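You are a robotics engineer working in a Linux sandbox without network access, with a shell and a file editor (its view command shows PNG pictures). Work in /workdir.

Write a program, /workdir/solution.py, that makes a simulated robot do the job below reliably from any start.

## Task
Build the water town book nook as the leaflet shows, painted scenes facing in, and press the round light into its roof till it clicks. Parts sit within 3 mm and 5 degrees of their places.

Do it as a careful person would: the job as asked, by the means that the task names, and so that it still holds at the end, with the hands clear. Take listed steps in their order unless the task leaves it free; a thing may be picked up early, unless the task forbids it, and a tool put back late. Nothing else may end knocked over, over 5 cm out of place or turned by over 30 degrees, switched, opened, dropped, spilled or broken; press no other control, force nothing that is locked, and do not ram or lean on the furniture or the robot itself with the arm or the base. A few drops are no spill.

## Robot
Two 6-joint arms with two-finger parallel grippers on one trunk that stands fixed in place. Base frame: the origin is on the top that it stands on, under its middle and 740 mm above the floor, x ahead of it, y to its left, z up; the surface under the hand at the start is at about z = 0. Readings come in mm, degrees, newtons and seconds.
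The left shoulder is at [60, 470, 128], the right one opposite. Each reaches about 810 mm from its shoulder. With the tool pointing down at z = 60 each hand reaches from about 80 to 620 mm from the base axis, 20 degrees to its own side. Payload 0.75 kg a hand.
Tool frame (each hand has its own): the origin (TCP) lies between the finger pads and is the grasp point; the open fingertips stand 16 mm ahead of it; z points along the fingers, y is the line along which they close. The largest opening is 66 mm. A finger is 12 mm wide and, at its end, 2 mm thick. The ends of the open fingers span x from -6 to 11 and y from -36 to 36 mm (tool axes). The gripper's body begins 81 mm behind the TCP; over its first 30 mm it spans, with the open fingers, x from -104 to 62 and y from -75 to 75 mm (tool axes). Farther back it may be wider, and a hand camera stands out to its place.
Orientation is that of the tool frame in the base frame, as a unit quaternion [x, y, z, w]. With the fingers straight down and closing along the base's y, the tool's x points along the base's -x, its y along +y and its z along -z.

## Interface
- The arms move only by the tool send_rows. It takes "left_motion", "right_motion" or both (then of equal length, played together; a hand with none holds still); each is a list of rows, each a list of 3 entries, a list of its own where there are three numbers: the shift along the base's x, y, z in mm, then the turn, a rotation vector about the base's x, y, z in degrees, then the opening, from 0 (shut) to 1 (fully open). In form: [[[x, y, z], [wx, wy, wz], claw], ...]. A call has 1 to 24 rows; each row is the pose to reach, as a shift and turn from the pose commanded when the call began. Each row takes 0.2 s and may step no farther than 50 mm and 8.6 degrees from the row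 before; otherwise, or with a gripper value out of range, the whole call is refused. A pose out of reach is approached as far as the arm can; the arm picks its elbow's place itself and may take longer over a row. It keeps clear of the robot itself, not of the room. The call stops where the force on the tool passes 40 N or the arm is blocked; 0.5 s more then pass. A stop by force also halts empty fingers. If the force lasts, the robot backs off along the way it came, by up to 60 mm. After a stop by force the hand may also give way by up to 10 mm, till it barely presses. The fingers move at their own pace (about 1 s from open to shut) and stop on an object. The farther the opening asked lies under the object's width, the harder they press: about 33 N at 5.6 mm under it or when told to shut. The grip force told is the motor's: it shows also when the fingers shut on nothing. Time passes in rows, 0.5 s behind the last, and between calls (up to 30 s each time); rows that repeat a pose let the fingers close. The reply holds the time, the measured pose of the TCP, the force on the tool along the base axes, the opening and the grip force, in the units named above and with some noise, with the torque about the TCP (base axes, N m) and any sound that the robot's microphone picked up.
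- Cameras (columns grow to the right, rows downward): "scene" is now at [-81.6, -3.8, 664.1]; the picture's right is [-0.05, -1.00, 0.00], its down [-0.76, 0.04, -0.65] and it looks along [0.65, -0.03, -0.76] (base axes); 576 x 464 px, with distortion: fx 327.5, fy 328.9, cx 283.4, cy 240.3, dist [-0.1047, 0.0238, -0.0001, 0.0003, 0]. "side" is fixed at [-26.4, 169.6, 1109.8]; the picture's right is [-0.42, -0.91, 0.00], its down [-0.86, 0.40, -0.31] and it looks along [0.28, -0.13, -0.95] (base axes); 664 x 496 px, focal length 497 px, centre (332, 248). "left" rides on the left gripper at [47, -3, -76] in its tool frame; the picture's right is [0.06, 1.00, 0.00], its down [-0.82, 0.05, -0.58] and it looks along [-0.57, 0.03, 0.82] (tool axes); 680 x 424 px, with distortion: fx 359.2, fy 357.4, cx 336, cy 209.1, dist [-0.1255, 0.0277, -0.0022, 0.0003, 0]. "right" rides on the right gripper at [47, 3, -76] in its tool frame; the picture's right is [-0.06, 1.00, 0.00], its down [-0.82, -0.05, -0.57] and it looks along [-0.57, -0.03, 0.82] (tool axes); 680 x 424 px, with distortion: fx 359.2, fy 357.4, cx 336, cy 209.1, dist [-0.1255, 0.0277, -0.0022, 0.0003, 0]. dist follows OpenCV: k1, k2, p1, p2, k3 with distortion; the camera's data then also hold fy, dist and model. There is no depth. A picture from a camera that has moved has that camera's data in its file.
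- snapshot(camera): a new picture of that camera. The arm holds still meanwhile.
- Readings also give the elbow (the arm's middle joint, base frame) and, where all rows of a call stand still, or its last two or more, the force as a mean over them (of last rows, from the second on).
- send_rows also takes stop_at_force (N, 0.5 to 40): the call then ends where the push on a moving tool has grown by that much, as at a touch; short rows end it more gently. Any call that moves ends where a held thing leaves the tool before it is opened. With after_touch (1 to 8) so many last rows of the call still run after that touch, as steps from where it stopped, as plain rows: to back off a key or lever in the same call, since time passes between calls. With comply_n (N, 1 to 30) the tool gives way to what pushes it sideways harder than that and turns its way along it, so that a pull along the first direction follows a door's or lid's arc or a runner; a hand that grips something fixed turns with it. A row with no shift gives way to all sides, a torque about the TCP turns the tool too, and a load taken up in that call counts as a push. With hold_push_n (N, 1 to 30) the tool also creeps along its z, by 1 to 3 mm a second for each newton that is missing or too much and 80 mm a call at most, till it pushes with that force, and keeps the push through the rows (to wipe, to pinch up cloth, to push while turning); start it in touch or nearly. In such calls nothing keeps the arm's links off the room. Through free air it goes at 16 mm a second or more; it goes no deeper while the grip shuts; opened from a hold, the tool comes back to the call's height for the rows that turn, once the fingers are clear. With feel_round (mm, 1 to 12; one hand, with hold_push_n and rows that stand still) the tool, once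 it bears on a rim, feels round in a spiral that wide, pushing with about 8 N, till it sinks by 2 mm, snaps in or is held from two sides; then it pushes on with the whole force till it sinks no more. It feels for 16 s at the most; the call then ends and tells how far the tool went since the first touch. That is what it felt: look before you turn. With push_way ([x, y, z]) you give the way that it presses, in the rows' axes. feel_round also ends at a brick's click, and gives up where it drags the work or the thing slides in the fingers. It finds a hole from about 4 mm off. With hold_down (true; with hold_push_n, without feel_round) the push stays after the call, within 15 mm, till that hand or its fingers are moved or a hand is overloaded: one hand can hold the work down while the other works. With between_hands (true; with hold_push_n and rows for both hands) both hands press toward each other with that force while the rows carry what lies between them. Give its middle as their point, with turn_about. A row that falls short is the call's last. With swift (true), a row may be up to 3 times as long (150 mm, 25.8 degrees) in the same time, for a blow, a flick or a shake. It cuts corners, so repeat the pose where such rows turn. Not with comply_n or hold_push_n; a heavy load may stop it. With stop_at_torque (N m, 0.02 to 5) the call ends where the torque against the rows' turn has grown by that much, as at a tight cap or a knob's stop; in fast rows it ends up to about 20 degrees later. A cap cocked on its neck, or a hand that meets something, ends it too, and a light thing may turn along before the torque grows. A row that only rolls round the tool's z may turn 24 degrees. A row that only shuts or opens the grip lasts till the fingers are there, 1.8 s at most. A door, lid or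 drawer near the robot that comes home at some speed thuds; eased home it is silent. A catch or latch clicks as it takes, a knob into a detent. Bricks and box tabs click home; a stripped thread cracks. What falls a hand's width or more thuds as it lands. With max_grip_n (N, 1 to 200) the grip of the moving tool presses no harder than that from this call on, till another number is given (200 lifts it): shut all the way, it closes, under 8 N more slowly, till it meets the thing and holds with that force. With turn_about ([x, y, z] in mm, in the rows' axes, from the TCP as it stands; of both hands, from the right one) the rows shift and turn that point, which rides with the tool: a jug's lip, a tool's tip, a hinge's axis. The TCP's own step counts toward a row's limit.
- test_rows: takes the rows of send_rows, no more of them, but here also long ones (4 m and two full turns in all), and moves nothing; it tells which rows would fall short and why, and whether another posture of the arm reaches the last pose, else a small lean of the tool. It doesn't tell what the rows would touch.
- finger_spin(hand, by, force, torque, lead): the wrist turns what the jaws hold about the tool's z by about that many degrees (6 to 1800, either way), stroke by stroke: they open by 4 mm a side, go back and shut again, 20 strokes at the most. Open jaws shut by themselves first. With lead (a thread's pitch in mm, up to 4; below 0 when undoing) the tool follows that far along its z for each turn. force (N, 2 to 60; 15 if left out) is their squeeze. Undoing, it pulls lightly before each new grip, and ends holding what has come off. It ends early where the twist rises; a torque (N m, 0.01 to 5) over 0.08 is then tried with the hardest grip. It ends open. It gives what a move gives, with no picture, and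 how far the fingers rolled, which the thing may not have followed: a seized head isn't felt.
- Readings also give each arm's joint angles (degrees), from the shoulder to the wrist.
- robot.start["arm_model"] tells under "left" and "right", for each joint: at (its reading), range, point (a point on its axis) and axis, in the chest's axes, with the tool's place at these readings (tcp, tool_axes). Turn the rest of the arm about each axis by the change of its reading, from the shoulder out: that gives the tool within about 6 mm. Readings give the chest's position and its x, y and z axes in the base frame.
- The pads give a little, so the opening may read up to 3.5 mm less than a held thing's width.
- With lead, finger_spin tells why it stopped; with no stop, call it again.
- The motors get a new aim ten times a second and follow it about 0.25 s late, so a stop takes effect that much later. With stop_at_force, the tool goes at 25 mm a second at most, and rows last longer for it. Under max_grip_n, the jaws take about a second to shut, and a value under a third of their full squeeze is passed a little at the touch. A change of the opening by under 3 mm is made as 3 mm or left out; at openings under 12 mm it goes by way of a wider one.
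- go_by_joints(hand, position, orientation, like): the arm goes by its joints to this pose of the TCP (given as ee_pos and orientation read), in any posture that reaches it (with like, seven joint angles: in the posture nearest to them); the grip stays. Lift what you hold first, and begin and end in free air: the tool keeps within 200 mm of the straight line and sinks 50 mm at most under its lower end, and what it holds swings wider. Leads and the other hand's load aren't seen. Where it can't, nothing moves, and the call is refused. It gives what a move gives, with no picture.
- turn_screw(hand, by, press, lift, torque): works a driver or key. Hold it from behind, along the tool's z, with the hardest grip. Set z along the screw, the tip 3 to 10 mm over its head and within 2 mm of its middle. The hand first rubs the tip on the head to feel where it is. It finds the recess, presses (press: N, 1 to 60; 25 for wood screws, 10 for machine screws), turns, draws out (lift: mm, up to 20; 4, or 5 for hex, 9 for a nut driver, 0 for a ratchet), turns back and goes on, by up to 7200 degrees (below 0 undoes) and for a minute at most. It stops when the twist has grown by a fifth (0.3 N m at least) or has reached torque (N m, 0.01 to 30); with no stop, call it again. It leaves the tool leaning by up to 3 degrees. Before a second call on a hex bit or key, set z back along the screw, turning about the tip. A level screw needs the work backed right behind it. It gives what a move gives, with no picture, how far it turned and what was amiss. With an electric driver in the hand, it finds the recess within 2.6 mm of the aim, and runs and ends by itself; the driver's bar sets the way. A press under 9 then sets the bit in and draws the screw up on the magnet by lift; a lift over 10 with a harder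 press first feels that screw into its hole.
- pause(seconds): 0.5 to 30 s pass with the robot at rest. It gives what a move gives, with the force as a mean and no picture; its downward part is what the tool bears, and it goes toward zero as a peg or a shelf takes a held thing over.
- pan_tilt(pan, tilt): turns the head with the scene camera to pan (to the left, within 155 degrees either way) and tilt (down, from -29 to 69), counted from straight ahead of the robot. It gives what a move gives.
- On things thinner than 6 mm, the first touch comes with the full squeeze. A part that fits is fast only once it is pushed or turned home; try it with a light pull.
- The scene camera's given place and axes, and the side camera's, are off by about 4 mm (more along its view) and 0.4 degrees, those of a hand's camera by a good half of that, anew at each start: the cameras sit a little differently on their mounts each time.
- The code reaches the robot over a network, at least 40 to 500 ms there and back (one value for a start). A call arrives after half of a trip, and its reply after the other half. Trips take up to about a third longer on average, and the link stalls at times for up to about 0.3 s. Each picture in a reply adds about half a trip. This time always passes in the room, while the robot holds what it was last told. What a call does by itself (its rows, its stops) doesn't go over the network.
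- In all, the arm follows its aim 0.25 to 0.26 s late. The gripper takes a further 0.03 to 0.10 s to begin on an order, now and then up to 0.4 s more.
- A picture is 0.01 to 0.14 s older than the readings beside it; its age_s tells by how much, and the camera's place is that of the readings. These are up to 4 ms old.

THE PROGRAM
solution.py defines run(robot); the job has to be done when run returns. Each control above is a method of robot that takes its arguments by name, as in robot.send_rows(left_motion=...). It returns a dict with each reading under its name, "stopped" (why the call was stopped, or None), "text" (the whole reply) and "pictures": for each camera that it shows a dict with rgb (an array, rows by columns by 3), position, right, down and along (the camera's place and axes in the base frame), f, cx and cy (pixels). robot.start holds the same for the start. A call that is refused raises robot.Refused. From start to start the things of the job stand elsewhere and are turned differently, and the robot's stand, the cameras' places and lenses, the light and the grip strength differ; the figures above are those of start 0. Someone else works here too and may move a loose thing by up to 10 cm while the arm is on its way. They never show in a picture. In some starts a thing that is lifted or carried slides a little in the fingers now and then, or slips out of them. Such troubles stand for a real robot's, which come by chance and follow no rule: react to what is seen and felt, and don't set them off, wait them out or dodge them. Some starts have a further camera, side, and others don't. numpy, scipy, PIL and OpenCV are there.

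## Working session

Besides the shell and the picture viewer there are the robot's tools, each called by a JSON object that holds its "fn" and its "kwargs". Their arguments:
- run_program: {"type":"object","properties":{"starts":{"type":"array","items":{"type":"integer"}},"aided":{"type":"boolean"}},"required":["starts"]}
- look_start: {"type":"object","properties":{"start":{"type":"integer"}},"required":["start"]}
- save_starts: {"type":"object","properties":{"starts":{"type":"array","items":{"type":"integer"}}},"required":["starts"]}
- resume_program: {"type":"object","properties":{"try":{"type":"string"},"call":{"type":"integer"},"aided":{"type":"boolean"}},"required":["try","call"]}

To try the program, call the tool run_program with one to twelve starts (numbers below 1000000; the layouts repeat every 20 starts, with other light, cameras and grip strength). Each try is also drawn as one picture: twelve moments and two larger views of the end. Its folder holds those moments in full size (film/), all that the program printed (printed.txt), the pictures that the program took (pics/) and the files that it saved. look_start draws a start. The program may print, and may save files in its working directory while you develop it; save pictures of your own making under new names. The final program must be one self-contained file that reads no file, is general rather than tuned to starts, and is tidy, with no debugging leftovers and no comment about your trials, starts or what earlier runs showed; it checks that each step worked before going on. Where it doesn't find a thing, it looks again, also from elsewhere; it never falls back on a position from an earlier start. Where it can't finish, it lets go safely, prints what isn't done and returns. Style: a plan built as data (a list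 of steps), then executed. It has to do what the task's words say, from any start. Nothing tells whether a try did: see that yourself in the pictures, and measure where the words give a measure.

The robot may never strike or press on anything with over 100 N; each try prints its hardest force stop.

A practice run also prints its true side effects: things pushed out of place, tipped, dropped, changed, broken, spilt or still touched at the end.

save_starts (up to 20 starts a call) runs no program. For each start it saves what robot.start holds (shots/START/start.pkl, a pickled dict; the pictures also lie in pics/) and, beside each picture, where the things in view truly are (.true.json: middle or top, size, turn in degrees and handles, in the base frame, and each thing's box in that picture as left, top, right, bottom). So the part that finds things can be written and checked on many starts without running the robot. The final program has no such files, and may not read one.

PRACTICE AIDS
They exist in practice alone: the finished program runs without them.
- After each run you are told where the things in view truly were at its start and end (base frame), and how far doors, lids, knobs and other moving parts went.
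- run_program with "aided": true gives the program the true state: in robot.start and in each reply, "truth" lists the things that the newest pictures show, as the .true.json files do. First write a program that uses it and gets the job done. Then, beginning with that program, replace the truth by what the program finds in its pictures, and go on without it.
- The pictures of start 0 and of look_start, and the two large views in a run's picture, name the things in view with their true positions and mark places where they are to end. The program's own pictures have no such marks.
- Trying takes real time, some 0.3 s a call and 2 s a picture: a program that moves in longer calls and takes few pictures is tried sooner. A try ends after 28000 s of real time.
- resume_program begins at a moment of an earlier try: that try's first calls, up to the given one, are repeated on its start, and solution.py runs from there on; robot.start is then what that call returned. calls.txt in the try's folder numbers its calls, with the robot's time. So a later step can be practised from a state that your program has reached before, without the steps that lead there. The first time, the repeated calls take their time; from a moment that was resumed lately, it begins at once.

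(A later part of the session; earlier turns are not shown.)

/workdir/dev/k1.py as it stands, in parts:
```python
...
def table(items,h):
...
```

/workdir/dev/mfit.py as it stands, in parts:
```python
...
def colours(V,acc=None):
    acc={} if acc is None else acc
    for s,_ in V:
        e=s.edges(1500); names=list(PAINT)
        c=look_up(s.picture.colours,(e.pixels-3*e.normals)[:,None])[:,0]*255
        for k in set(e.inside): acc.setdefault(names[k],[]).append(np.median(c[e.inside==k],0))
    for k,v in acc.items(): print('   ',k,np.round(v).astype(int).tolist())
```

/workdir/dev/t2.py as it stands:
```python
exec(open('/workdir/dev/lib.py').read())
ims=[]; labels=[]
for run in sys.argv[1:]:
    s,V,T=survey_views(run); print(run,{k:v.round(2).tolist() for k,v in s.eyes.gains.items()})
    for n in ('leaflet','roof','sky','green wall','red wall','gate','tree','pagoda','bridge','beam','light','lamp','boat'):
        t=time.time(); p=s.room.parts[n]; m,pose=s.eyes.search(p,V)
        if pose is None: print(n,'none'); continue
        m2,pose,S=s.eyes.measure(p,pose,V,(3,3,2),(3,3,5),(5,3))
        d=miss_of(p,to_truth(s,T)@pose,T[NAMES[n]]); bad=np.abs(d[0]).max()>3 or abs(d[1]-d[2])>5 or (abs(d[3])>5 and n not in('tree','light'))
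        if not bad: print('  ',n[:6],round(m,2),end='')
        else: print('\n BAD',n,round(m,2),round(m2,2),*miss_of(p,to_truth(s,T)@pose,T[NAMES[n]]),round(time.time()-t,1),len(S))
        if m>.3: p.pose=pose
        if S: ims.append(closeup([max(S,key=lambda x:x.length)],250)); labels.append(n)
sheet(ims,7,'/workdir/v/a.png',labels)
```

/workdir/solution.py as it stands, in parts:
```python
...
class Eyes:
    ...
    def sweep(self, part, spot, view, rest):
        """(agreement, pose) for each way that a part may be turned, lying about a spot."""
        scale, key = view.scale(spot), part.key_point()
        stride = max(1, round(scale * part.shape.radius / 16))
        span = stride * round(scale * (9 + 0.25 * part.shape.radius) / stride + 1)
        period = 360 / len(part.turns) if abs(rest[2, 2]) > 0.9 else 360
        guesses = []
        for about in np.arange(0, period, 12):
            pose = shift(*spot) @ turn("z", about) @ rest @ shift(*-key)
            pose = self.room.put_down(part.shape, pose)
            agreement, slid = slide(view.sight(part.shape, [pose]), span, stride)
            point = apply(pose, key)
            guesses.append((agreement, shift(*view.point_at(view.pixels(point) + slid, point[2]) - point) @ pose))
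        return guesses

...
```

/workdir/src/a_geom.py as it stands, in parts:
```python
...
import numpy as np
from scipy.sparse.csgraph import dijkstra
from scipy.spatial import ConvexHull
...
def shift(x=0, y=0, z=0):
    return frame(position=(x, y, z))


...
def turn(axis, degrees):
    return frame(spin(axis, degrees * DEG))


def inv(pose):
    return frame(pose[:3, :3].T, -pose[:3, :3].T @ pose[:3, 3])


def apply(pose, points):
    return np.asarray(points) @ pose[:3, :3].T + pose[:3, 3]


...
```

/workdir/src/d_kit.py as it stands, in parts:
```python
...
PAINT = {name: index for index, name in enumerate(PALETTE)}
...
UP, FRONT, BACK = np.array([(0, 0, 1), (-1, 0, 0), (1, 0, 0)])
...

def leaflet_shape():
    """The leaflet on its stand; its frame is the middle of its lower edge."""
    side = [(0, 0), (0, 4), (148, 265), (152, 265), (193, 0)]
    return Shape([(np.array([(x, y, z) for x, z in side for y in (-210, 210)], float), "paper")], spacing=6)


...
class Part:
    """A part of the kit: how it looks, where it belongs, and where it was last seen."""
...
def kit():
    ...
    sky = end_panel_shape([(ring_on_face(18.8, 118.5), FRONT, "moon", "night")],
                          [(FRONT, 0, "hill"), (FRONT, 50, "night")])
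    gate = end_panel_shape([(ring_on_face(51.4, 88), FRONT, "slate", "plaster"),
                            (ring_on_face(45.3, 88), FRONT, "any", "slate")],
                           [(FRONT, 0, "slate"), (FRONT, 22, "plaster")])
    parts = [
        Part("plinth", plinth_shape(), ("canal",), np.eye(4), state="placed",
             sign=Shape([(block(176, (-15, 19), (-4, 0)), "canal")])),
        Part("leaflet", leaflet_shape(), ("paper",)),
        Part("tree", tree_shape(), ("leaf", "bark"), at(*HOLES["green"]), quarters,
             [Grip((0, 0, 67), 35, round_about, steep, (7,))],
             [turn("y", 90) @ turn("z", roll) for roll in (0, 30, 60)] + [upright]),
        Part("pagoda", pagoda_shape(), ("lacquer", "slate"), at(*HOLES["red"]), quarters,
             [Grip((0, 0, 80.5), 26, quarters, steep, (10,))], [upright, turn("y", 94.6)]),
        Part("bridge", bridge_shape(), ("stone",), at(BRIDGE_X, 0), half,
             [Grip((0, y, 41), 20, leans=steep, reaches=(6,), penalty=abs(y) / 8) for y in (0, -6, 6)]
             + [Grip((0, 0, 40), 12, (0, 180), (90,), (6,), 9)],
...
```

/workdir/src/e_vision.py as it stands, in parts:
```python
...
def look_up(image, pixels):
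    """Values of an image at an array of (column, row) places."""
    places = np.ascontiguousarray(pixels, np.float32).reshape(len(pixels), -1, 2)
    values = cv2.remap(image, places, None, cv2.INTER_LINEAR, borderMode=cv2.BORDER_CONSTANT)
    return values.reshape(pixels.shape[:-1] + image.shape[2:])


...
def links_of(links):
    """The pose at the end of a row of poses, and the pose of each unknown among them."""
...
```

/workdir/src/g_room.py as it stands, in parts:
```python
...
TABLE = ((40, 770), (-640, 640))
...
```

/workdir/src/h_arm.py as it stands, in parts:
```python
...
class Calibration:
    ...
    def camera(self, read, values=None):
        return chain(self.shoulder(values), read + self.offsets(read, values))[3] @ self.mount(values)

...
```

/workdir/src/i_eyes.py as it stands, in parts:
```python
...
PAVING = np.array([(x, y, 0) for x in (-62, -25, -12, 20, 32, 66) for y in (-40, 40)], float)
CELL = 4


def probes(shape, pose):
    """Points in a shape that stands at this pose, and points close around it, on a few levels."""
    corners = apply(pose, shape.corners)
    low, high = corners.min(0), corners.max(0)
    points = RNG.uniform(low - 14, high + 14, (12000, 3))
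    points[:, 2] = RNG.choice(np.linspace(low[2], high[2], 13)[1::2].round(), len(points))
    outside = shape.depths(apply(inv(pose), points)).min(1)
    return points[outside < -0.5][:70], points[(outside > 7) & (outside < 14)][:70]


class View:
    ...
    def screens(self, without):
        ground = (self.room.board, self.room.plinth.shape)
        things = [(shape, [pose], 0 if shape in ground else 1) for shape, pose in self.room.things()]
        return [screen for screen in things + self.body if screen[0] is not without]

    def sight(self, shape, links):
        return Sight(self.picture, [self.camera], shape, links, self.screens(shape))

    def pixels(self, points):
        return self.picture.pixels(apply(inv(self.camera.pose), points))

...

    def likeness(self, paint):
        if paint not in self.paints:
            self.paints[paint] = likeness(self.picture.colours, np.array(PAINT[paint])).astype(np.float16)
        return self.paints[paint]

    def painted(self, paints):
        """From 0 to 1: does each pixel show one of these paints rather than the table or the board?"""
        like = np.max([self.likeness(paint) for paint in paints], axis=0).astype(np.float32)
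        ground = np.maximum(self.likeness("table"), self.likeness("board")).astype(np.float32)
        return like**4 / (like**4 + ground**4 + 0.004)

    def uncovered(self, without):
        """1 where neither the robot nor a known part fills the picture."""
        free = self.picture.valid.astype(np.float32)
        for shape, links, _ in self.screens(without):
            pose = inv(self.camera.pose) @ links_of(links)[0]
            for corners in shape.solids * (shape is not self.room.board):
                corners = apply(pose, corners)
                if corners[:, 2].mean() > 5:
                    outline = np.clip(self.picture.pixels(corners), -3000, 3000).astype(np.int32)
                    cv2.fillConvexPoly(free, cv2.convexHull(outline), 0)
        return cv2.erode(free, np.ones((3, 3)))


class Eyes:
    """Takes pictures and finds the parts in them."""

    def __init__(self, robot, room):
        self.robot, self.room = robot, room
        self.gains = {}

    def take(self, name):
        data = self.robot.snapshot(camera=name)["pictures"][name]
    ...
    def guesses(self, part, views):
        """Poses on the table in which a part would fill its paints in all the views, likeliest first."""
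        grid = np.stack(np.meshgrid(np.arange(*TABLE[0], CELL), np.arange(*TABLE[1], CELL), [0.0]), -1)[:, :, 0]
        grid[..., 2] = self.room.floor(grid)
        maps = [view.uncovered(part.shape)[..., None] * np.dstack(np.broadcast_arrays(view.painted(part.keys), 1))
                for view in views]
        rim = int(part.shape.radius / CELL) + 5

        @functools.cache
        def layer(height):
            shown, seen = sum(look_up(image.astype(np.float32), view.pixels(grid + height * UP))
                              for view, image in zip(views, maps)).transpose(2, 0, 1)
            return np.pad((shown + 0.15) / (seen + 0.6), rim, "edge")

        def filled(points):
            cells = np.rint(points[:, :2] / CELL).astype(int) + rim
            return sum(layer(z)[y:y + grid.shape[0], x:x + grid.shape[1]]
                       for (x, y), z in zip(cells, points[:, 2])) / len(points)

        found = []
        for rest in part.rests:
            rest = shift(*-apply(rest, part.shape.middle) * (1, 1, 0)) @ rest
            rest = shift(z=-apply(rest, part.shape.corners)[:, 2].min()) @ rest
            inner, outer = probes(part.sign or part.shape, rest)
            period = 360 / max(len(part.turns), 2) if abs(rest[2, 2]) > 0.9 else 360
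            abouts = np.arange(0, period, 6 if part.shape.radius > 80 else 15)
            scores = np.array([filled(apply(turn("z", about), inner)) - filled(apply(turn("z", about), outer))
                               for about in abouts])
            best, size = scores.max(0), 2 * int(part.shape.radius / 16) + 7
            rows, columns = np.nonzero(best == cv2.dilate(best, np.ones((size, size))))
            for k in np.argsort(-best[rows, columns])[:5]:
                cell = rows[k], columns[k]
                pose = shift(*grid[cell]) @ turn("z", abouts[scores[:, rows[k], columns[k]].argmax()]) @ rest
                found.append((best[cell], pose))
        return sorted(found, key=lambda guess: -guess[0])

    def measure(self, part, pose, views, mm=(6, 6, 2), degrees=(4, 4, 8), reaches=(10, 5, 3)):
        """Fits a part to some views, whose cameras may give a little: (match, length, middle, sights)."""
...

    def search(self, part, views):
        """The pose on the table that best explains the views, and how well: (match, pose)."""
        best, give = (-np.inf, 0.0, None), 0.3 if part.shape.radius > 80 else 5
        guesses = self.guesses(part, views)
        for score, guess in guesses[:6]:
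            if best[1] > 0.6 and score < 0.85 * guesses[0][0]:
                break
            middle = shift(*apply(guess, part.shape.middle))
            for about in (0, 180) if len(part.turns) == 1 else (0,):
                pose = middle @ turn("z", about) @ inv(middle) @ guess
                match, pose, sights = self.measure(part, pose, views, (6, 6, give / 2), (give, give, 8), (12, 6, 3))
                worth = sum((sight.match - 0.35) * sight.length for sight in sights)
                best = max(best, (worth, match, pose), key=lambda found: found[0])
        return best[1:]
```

```bash
cd /workdir && python - <<'E'
s=open('/workdir/src/d_kit.py').read()
s=s.replace('''Part("leaflet", leaflet_shape(), ("paper",)),''','''Part("leaflet", leaflet_shape(), ("paper",), sign=leaflet_shape([(0, 0), (8, 0), (60, 108), (68, 108)])),''')
s=s.replace('''def leaflet_shape():
    """The leaflet on its stand; its frame is the middle of its lower edge."""
    side = [(0, 0), (0, 4), (148, 265), (152, 265), (193, 0)]
''','''def leaflet_shape(side=((0, 0), (0, 4), (148, 265), (152, 265), (193, 0))):
    """The leaflet on its stand; its frame is the middle of its lower edge."""
''')
open('/workdir/src/d_kit.py','w').write(s)
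s=open('/workdir/src/i_eyes.py').read()
s=s.replace('''        best, give = (-np.inf, 0.0, None), 0.3 if part.shape.radius > 80 else 5
''','''        best, large = (-np.inf, 0.0, None), part.shape.radius > 80
        doubts = ((15, 15, 0.3), (0.3, 0.3, 6), (26, 12, 6, 3)) if large else ((6, 6, 3), (6, 6, 8), (12, 6, 3))
''')
s=s.replace("self.measure(part, pose, views, (6, 6, give / 2), (give, give, 8), (12, 6, 3))","self.measure(part, pose, views, *doubts)")
s=s.replace("period = 360 / max(len(part.turns), 2) if abs","period = 360 / len(part.turns) if abs")
s=s.replace('''            rest = shift(*-apply(rest, part.shape.middle) * (1, 1, 0)) @ rest
''','''            rest = shift(*-apply(rest, (part.sign or part.shape).middle) * (1, 1, 0)) @ rest
''')
open('/workdir/src/i_eyes.py','w').write(s)
E
python dev/t2.py 007_start{0,1,2,3,4,5}
```

```text
007_start0 {'scene': [1.25, 1.23, 1.23], 'left': [1.1, 1.05, 1.03], 'right': [1.23, 1.15, 1.11]}

 BAD leaflet 0.04 0.04 [-589.4 -367.2   -1.1] 0 0 179 4.6 4
   roof 0.83   sky 0.74   green  0.66   red wa 0.79   gate 0.72   tree 0.66   pagoda 0.67   bridge 0.78   beam 0.81
 BAD light 0.81 0.77 [ 1.8  0.8 -4.6] 19 21 -5 2.7 1
   lamp 0.66   boat 0.69007_start1 {'scene': [1.24, 1.18, 1.15], 'left': [1.26, 1.18, 1.14], 'right': [1.09, 1.06, 1.07]}

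 BAD leaflet 0.37 0.37 [  4.7 182.6   1.4] 2 0 0 5.2 15
   roof 0.82
 BAD sky 0.36 0.35 [-137.3 -519.9   -0.1] 0 0 90 5.3 10
   green  0.75
 BAD red wall 0.24 0.25 [ 77.6 -45.5  -3. ] 1 0 -40 4.7 10
   gate 0.6   tree 0.71
 BAD pagoda 0.12 0.13 [ 221.4 -561.4  -46. ] 102 0 -4 2.7 3
   bridge 0.76   beam 0.82   light 0.9   lamp 0.68   boat 0.65007_start2 {'scene': [1.37, 1.29, 1.25], 'left': [1.25, 1.14, 1.08], 'right': [1.05, 0.95, 0.93]}

 BAD leaflet 0.31 0.32 [  3.8 179.3   1.7] 1 0 0 5.2 18
   roof 0.84   sky 0.76   green  0.83   red wa 0.84   gate 0.64   tree 0.66   pagoda 0.63   bridge 0.8   beam 0.83   light 0.86   lamp 0.71   boat 0.7007_start3 {'scene': [1.33, 1.25, 1.23], 'left': [0.9, 0.91, 0.92], 'right': [1.18, 1.11, 1.09]}

 BAD leaflet 0.24 0.07 [-319.6  697.5    1.3] 1 0 0 4.9 11
   roof 0.79   sky 0.73   green  0.75   red wa 0.82   gate 0.6   tree 0.66   pagoda 0.6   bridge 0.72   beam 0.85   light 0.83   lamp 0.64   boat 0.7007_start4 {'scene': [1.16, 1.12, 1.14], 'left': [1.11, 1.13, 1.2], 'right': [1.08, 1.02, 1.03]}

 BAD leaflet 0.32 0.31 [  53.3 -101.7    0.9] 1 0 -91 3.8 12

 BAD roof 0.34 0.34 [ 0.1  0.2 -0.5] 1 0 36 1.8 15
   sky 0.79   green  0.8   red wa 0.7   gate 0.63   tree 0.62   pagoda 0.58   bridge 0.83
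 BAD beam 0.49 0.53 [-8.6 -1.6  1.4] 5 0 1 2.2 3
   light 0.9   lamp 0.68   boat 0.76007_start5 {'scene': [0.95, 0.94, 0.95], 'left': [1.05, 1.05, 1.07], 'right': [1.14, 1.12, 1.1]}

 BAD leaflet 0.15 0.15 [-550.4 -282.4   -0. ] 1 0 -90 3.3 7
   roof 0.78   sky 0.79   green  0.65   red wa 0.81   gate 0.67   tree 0.68   pagoda 0.66   bridge 0.72   beam 0.84   light 0.87   lamp 0.62   boat 0.65
```

```bash
cd /workdir && python - <<'E'
s=open('/workdir/src/i_eyes.py').read()
a=s.index("            best, size = scores.max(0)"); b=s.index("        return sorted(found")
s=s[:a]+'''            peaks = np.argwhere(scores == maximum_filter(scores, (5, 11, 11), mode=("wrap", "nearest", "nearest")))
            for k, row, column in peaks[np.argsort(-scores[tuple(peaks.T)])[:12]]:
                found.append((scores[k, row, column], shift(*grid[row, column]) @ turn("z", abouts[k]) @ rest))
'''+s[b:]
s=s.replace("return points[outside < -0.5][:70], points[(outside > 7) & (outside < 14)][:70]","return points[outside < -0.5][:160], points[(outside > 5) & (outside < 14)][:160]")
s=s.replace("(12000, 3))","(20000, 3))")
s=s.replace('''guesses[:6]:
            if best[1] > 0.6 and score < 0.85 * guesses[0][0]:''','''guesses[:12]:
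            if best[1] > 0.6 and score < 0.9 * guesses[0][0]:''')
open('/workdir/src/i_eyes.py','w').write(s)
s=open('/workdir/src/a_geom.py').read()
s=s.replace("from scipy.sparse","from scipy.ndimage import maximum_filter\nfrom scipy.sparse")
open('/workdir/src/a_geom.py','w').write(s)
E
sed -i "s/if m>.3: p.pose/if m>.52: p.pose/; s/for n in ('leaflet','roof','sky','green wall','red wall','gate',/for n in ('roof','sky','green wall','red wall','gate','leaflet',/; s/print(run,{k.*/print('\\\\n'+run,end='')/" dev/t2.py; time python dev/t2.py 007_start{0,1,2,3,4,5}
```

```text
007_start0   roof 0.83   sky 0.74
 BAD green wall 0.15 0.14 [-197.6 -930.9   -8.9] 1 0 77 6.2 5
   red wa 0.79   gate 0.71   leafle 0.93   tree 0.67   pagoda 0.67   bridge 0.78   beam 0.81
 BAD light 0.27 0.28 [ -244.4 -1047.9     0.9] 87 21 4 2.7 2
   lamp 0.67   boat 0.68
007_start1   roof 0.81   sky 0.78   green  0.75   red wa 0.83   gate 0.6
 BAD leaflet 0.91 0.9 [3.5 0.3 1.9] 1 0 0 6.8 15
   tree 0.7   pagoda 0.59   bridge 0.76   beam 0.82   light 0.9   lamp 0.68   boat 0.65
007_start2   roof 0.84   sky 0.76   green  0.84   red wa 0.84   gate 0.63
 BAD leaflet 0.52 0.52 [ 4.3 82.4  1. ] 2 0 0 10.1 14
   tree 0.66   pagoda 0.63   bridge 0.8   beam 0.83   light 0.86   lamp 0.71   boat 0.69
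007_start3   roof 0.79   sky 0.73   green  0.75   red wa 0.82   gate 0.61
 BAD leaflet 0.6 0.61 [  4.5 110.    0.6] 2 0 0 2.5 16
   tree 0.66   pagoda 0.6   bridge 0.73   beam 0.85   light 0.84   lamp 0.64   boat 0.7
007_start4   roof 0.83   sky 0.79   green  0.8   red wa 0.7   gate 0.63
 BAD leaflet 0.91 0.91 [3.2 0.3 2.2] 1 0 0 4.6 16
   tree 0.63   pagoda 0.57   bridge 0.83
 BAD beam 0.53 0.54 [-8.5 -1.5  0.8] 5 0 1 3.7 3
   light 0.9   lamp 0.68   boat 0.76
007_start5   roof 0.78   sky 0.79   green  0.65   red wa 0.81   gate 0.68
 BAD leaflet 0.59 0.59 [ 1.6 81.8  3. ] 0 0 0 6.2 15
   tree 0.68   pagoda 0.42   bridge 0.72   beam 0.84   light 0.87   lamp 0.61   boat 0.65
real	4m45.802s
user	7m2.010s
sys	0m0.748s
```

```bash
cd /workdir && python - <<'E'
s=open('/workdir/src/i_eyes.py').read()
a=s.index("    def likeness(self, paint):"); b=s.index("class Eyes:")
s=s[:a]+'''    def likeness(self, paint):
        if paint not in self.paints:
            self.paints[paint] = likeness(self.picture.colours[::2, ::2], np.array(PAINT[paint])).astype(np.float32)
        return self.paints[paint]

    def painted(self, part):
        """At half size: where the picture shows a part's paints, and where it shows anything new on the table."""
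        rays = np.dstack([*(2 * np.indices(self.picture.size // 2).T - self.picture.centre).T.swapaxes(1, 2),
                          np.full(self.picture.size[::-1] // 2, self.picture.focal)]) @ self.camera.pose[:3, :3].T
        ground = self.camera.pose[:2, 3] - rays[..., :2] * self.camera.pose[2, 3] / np.minimum(rays[..., 2:], -1)
        low, high = np.transpose(TABLE)
        free = (self.picture.valid[::2, ::2] & ((ground > low - 20) & (ground < high + 20)).all(-1)).astype(np.float32)
        for shape, links, _ in self.screens(part.shape):
            pose = inv(self.camera.pose) @ links_of(links)[0]
            for corners in shape.solids * (shape is not self.room.board):
                corners = apply(pose, corners)
                if corners[:, 2].mean() > 5:
                    outline = np.clip(self.picture.pixels(corners) / 2, -3000, 3000).round().astype(np.int32)
                    cv2.fillConvexPoly(free, cv2.convexHull(outline), 0)
        like = np.max([self.likeness(paint) for paint in part.keys], axis=0) ** 4
        plain = np.maximum(self.likeness("table"), self.likeness("board")) ** 4
        return np.dstack([free * like / (like + plain + 0.004), free])


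'''+s[b:]
s=s.replace('''        rays = np.dstack([*(2 * np.indices(self.picture.size // 2).T - self.picture.centre).T.swapaxes(1, 2),
                          np.full(self.picture.size[::-1] // 2, self.picture.focal)]) @ self.camera.pose[:3, :3].T
        ground = self.camera.pose[:2, 3] - rays[..., :2] * self.camera.pose[2, 3] / np.minimum(rays[..., 2:], -1)
        low, high = np.transpose(TABLE)
        free = (self.picture.valid[::2, ::2] & ((ground > low - 20) & (ground < high + 20)).all(-1)).astype(np.float32)
''','''        free = self.over_table.astype(np.float32)
''')
s=s.replace('''    def likeness(self, paint):''','''    @functools.cached_property
    def over_table(self):
        """At half size: which pixels have the table behind them."""
        (width, height), centre = self.picture.size, self.picture.centre
        rays = np.dstack(np.meshgrid(np.arange(0, width, 2) - centre[0], np.arange(0, height, 2) - centre[1],
                                     self.picture.focal)) @ self.camera.pose[:3, :3].T
        ground = self.camera.pose[:2, 3] - rays[..., :2] * self.camera.pose[2, 3] / np.minimum(rays[..., 2:], -1)
        low, high = np.transpose(TABLE)
        return self.picture.valid[::2, ::2] & ((ground > low - 20) & (ground < high + 20)).all(-1)

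    def likeness(self, paint):''')
a=s.index("        maps = [view.uncovered"); b=s.index("            return np.pad(")
s=s[:a]+'''        maps, rim = [view.painted(part) for view in views], int(part.shape.radius / CELL) + 5

        @functools.cache
        def layer(height):
            points = (grid + height * UP).astype(np.float32)
            shown, seen = sum(look_up(image, view.pixels(points) / 2)
                              for view, image in zip(views, maps)).transpose(2, 0, 1)
'''+s[b:]
a=s.index("    def search(self")
s=s[:a]+'''    def search(self, part, views):
        """The pose on the table that best explains the views, and how well: (match, pose)."""
        large = part.shape.radius > 80
        doubts = ((15, 15, 0.3), (0.3, 0.3, 6), (26, 12, 6, 3)) if large else ((6, 6, 3), (6, 6, 8), (12, 6, 3))

        def tried(pose):
            match, pose, sights = self.measure(part, pose, views, *doubts)
            return sum((sight.match - 0.35) * sight.length for sight in sights), match, pose

        guesses, found = self.guesses(part, views), []
        for score, guess in guesses[:10]:
            if score < 0.9 * guesses[0][0] and max(match for _, match, _ in found) > SURE:
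                break
            found.append(tried(guess))
        _, _, pose = max(found, key=lambda one: one[0])
        if large:
            variants = [shift(y=share * part.shape.half[1]) for share in (-0.6, -0.3, 0.3, 0.6)] + [turn("z", 180)]
            found += [tried(pose @ variant) for variant in variants]
        return max(found, key=lambda one: one[0])[1:]
'''
s=s.replace("CELL = 4\n","CELL = 4\nSURE = 0.53  # the share of a part's edges that have to show for it to count as found\n")
s=s.replace("if score < 0.9 * guesses[0][0] and max(","if found and score < 0.9 * guesses[0][0] and max(")
open('/workdir/src/i_eyes.py','w').write(s)
E
export OMP_NUM_THREADS=1 OPENBLAS_NUM_THREADS=1; python -m cProfile -s tottime dev/t2.py 007_start0 > /tmp/o.txt; head -22 /tmp/o.txt | cut -c1-150; time python dev/t2.py 007_start{2,3,5}
```

```text
007_start0   roof 0.83   sky 0.74
 BAD green wall 0.28 0.26 [-184.1  222.2   -9.1] 2 0 1 4.6 5
   red wa 0.79   gate 0.72   leafle 0.92   tree 0.66   pagoda 0.67   bridge 0.78   beam 0.81
 BAD light 0.29 0.29 [-323.4 -398.7   -5.9] 176 21 -3 2.5 10
   lamp 0.67   boat 0.68         9042853 function calls (9011277 primitive calls) in 42.208 seconds

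   Ordered by: internal time

   ncalls  tottime  percall  cumtime  percall filename:lineno(function)
   410308    8.154    0.000    8.154    0.000 {method 'reduce' of 'numpy.ufunc' objects}
     2257    5.077    0.002    6.482    0.003 <string>:691(settle)
1771/1650    3.220    0.002    9.040    0.005 {built-in method builtins.sum}
    12866    2.692    0.000    2.692    0.000 {remap}
    77242    2.641    0.000    4.935    0.000 <string>:251(hides)
     7374    2.127    0.000    7.394    0.001 <string>:519(likeness)
    32871    2.084    0.000    2.084    0.000 <string>:552(pixels)
   104957    1.657    0.000    1.671    0.000 <string>:60(apply)
       72    1.163    0.016    1.163    0.016 {built-in method scipy.ndimage._nd_image.min_or_max_filter1d}
     5553    1.134    0.000    8.266    0.001 <string>:564(__init__)
   154643    0.974    0.000    0.974    0.000 {method 'reduceat' of 'numpy.ufunc' objects}
      125    0.937    0.007   21.507    0.172 <string>:673(fit)

007_start2   roof 0.85   sky 0.76   green  0.83   red wa 0.85   gate 0.66   leafle 0.86   tree 0.66   pagoda 0.63   bridge 0.8   beam 0.83
 BAD light 0.81 0.8 [-0.3 -0.5  1. ] 180 0 7 2.0 13
   lamp 0.71   boat 0.7
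007_start3   roof 0.79   sky 0.73   green  0.76   red wa 0.82   gate 0.63
 BAD leaflet 0.92 0.92 [3.2 0.3 1.7] 1 0 0 3.4 16
   tree 0.66   pagoda 0.6   bridge 0.73   beam 0.85   light 0.84   lamp 0.64   boat 0.7
007_start5   roof 0.78   sky 0.8   green  0.65   red wa 0.81   gate 0.68
 BAD leaflet 0.62 0.62 [-284.7 -503.3   -0.1] 0 0 -90 3.3 6
   tree 0.68   pagoda 0.66   bridge 0.72   beam 0.84   light 0.87   lamp 0.61   boat 0.64
real	1m54.071s
user	1m53.570s
sys	0m0.407s
```

```bash
cd /workdir && ls && wc -l src/*.py dev/*.py
```

```text
dev
pics
runs
shots
solution.py
src
start0
v
    90 src/a_geom.py
    51 src/b_kin.py
   124 src/c_shape.py
   244 src/d_kit.py
   231 src/e_vision.py
    56 src/f_body.py
   118 src/g_room.py
   249 src/h_arm.py
   178 src/i_eyes.py
    77 src/j_skills.py
     7 dev/build.py
    13 dev/col.py
    11 dev/crop.py
    15 dev/e1.py
    21 dev/f1.py
    23 dev/k1.py
    14 dev/k2.py
    22 dev/k3.py
    24 dev/k4.py
    77 dev/lib.py
     6 dev/m1.py
    23 dev/m2.py
    36 dev/m3.py
    24 dev/m4.py
    24 dev/m5.py
    40 dev/m6.py
    25 dev/m7.py
    15 dev/m8.py
    21 dev/m9.py
    76 dev/mfit.py
     6 dev/names.py
     7 dev/pal0.py
    26 dev/rec.py
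    16 dev/sheet.py
    15 dev/t1.py
    14 dev/t2.py
    11 dev/t3.py
    27 dev/t4.py
    17 dev/truth.py
   100 dev/x2.py
    54 dev/xlib.py
  2228 total
```

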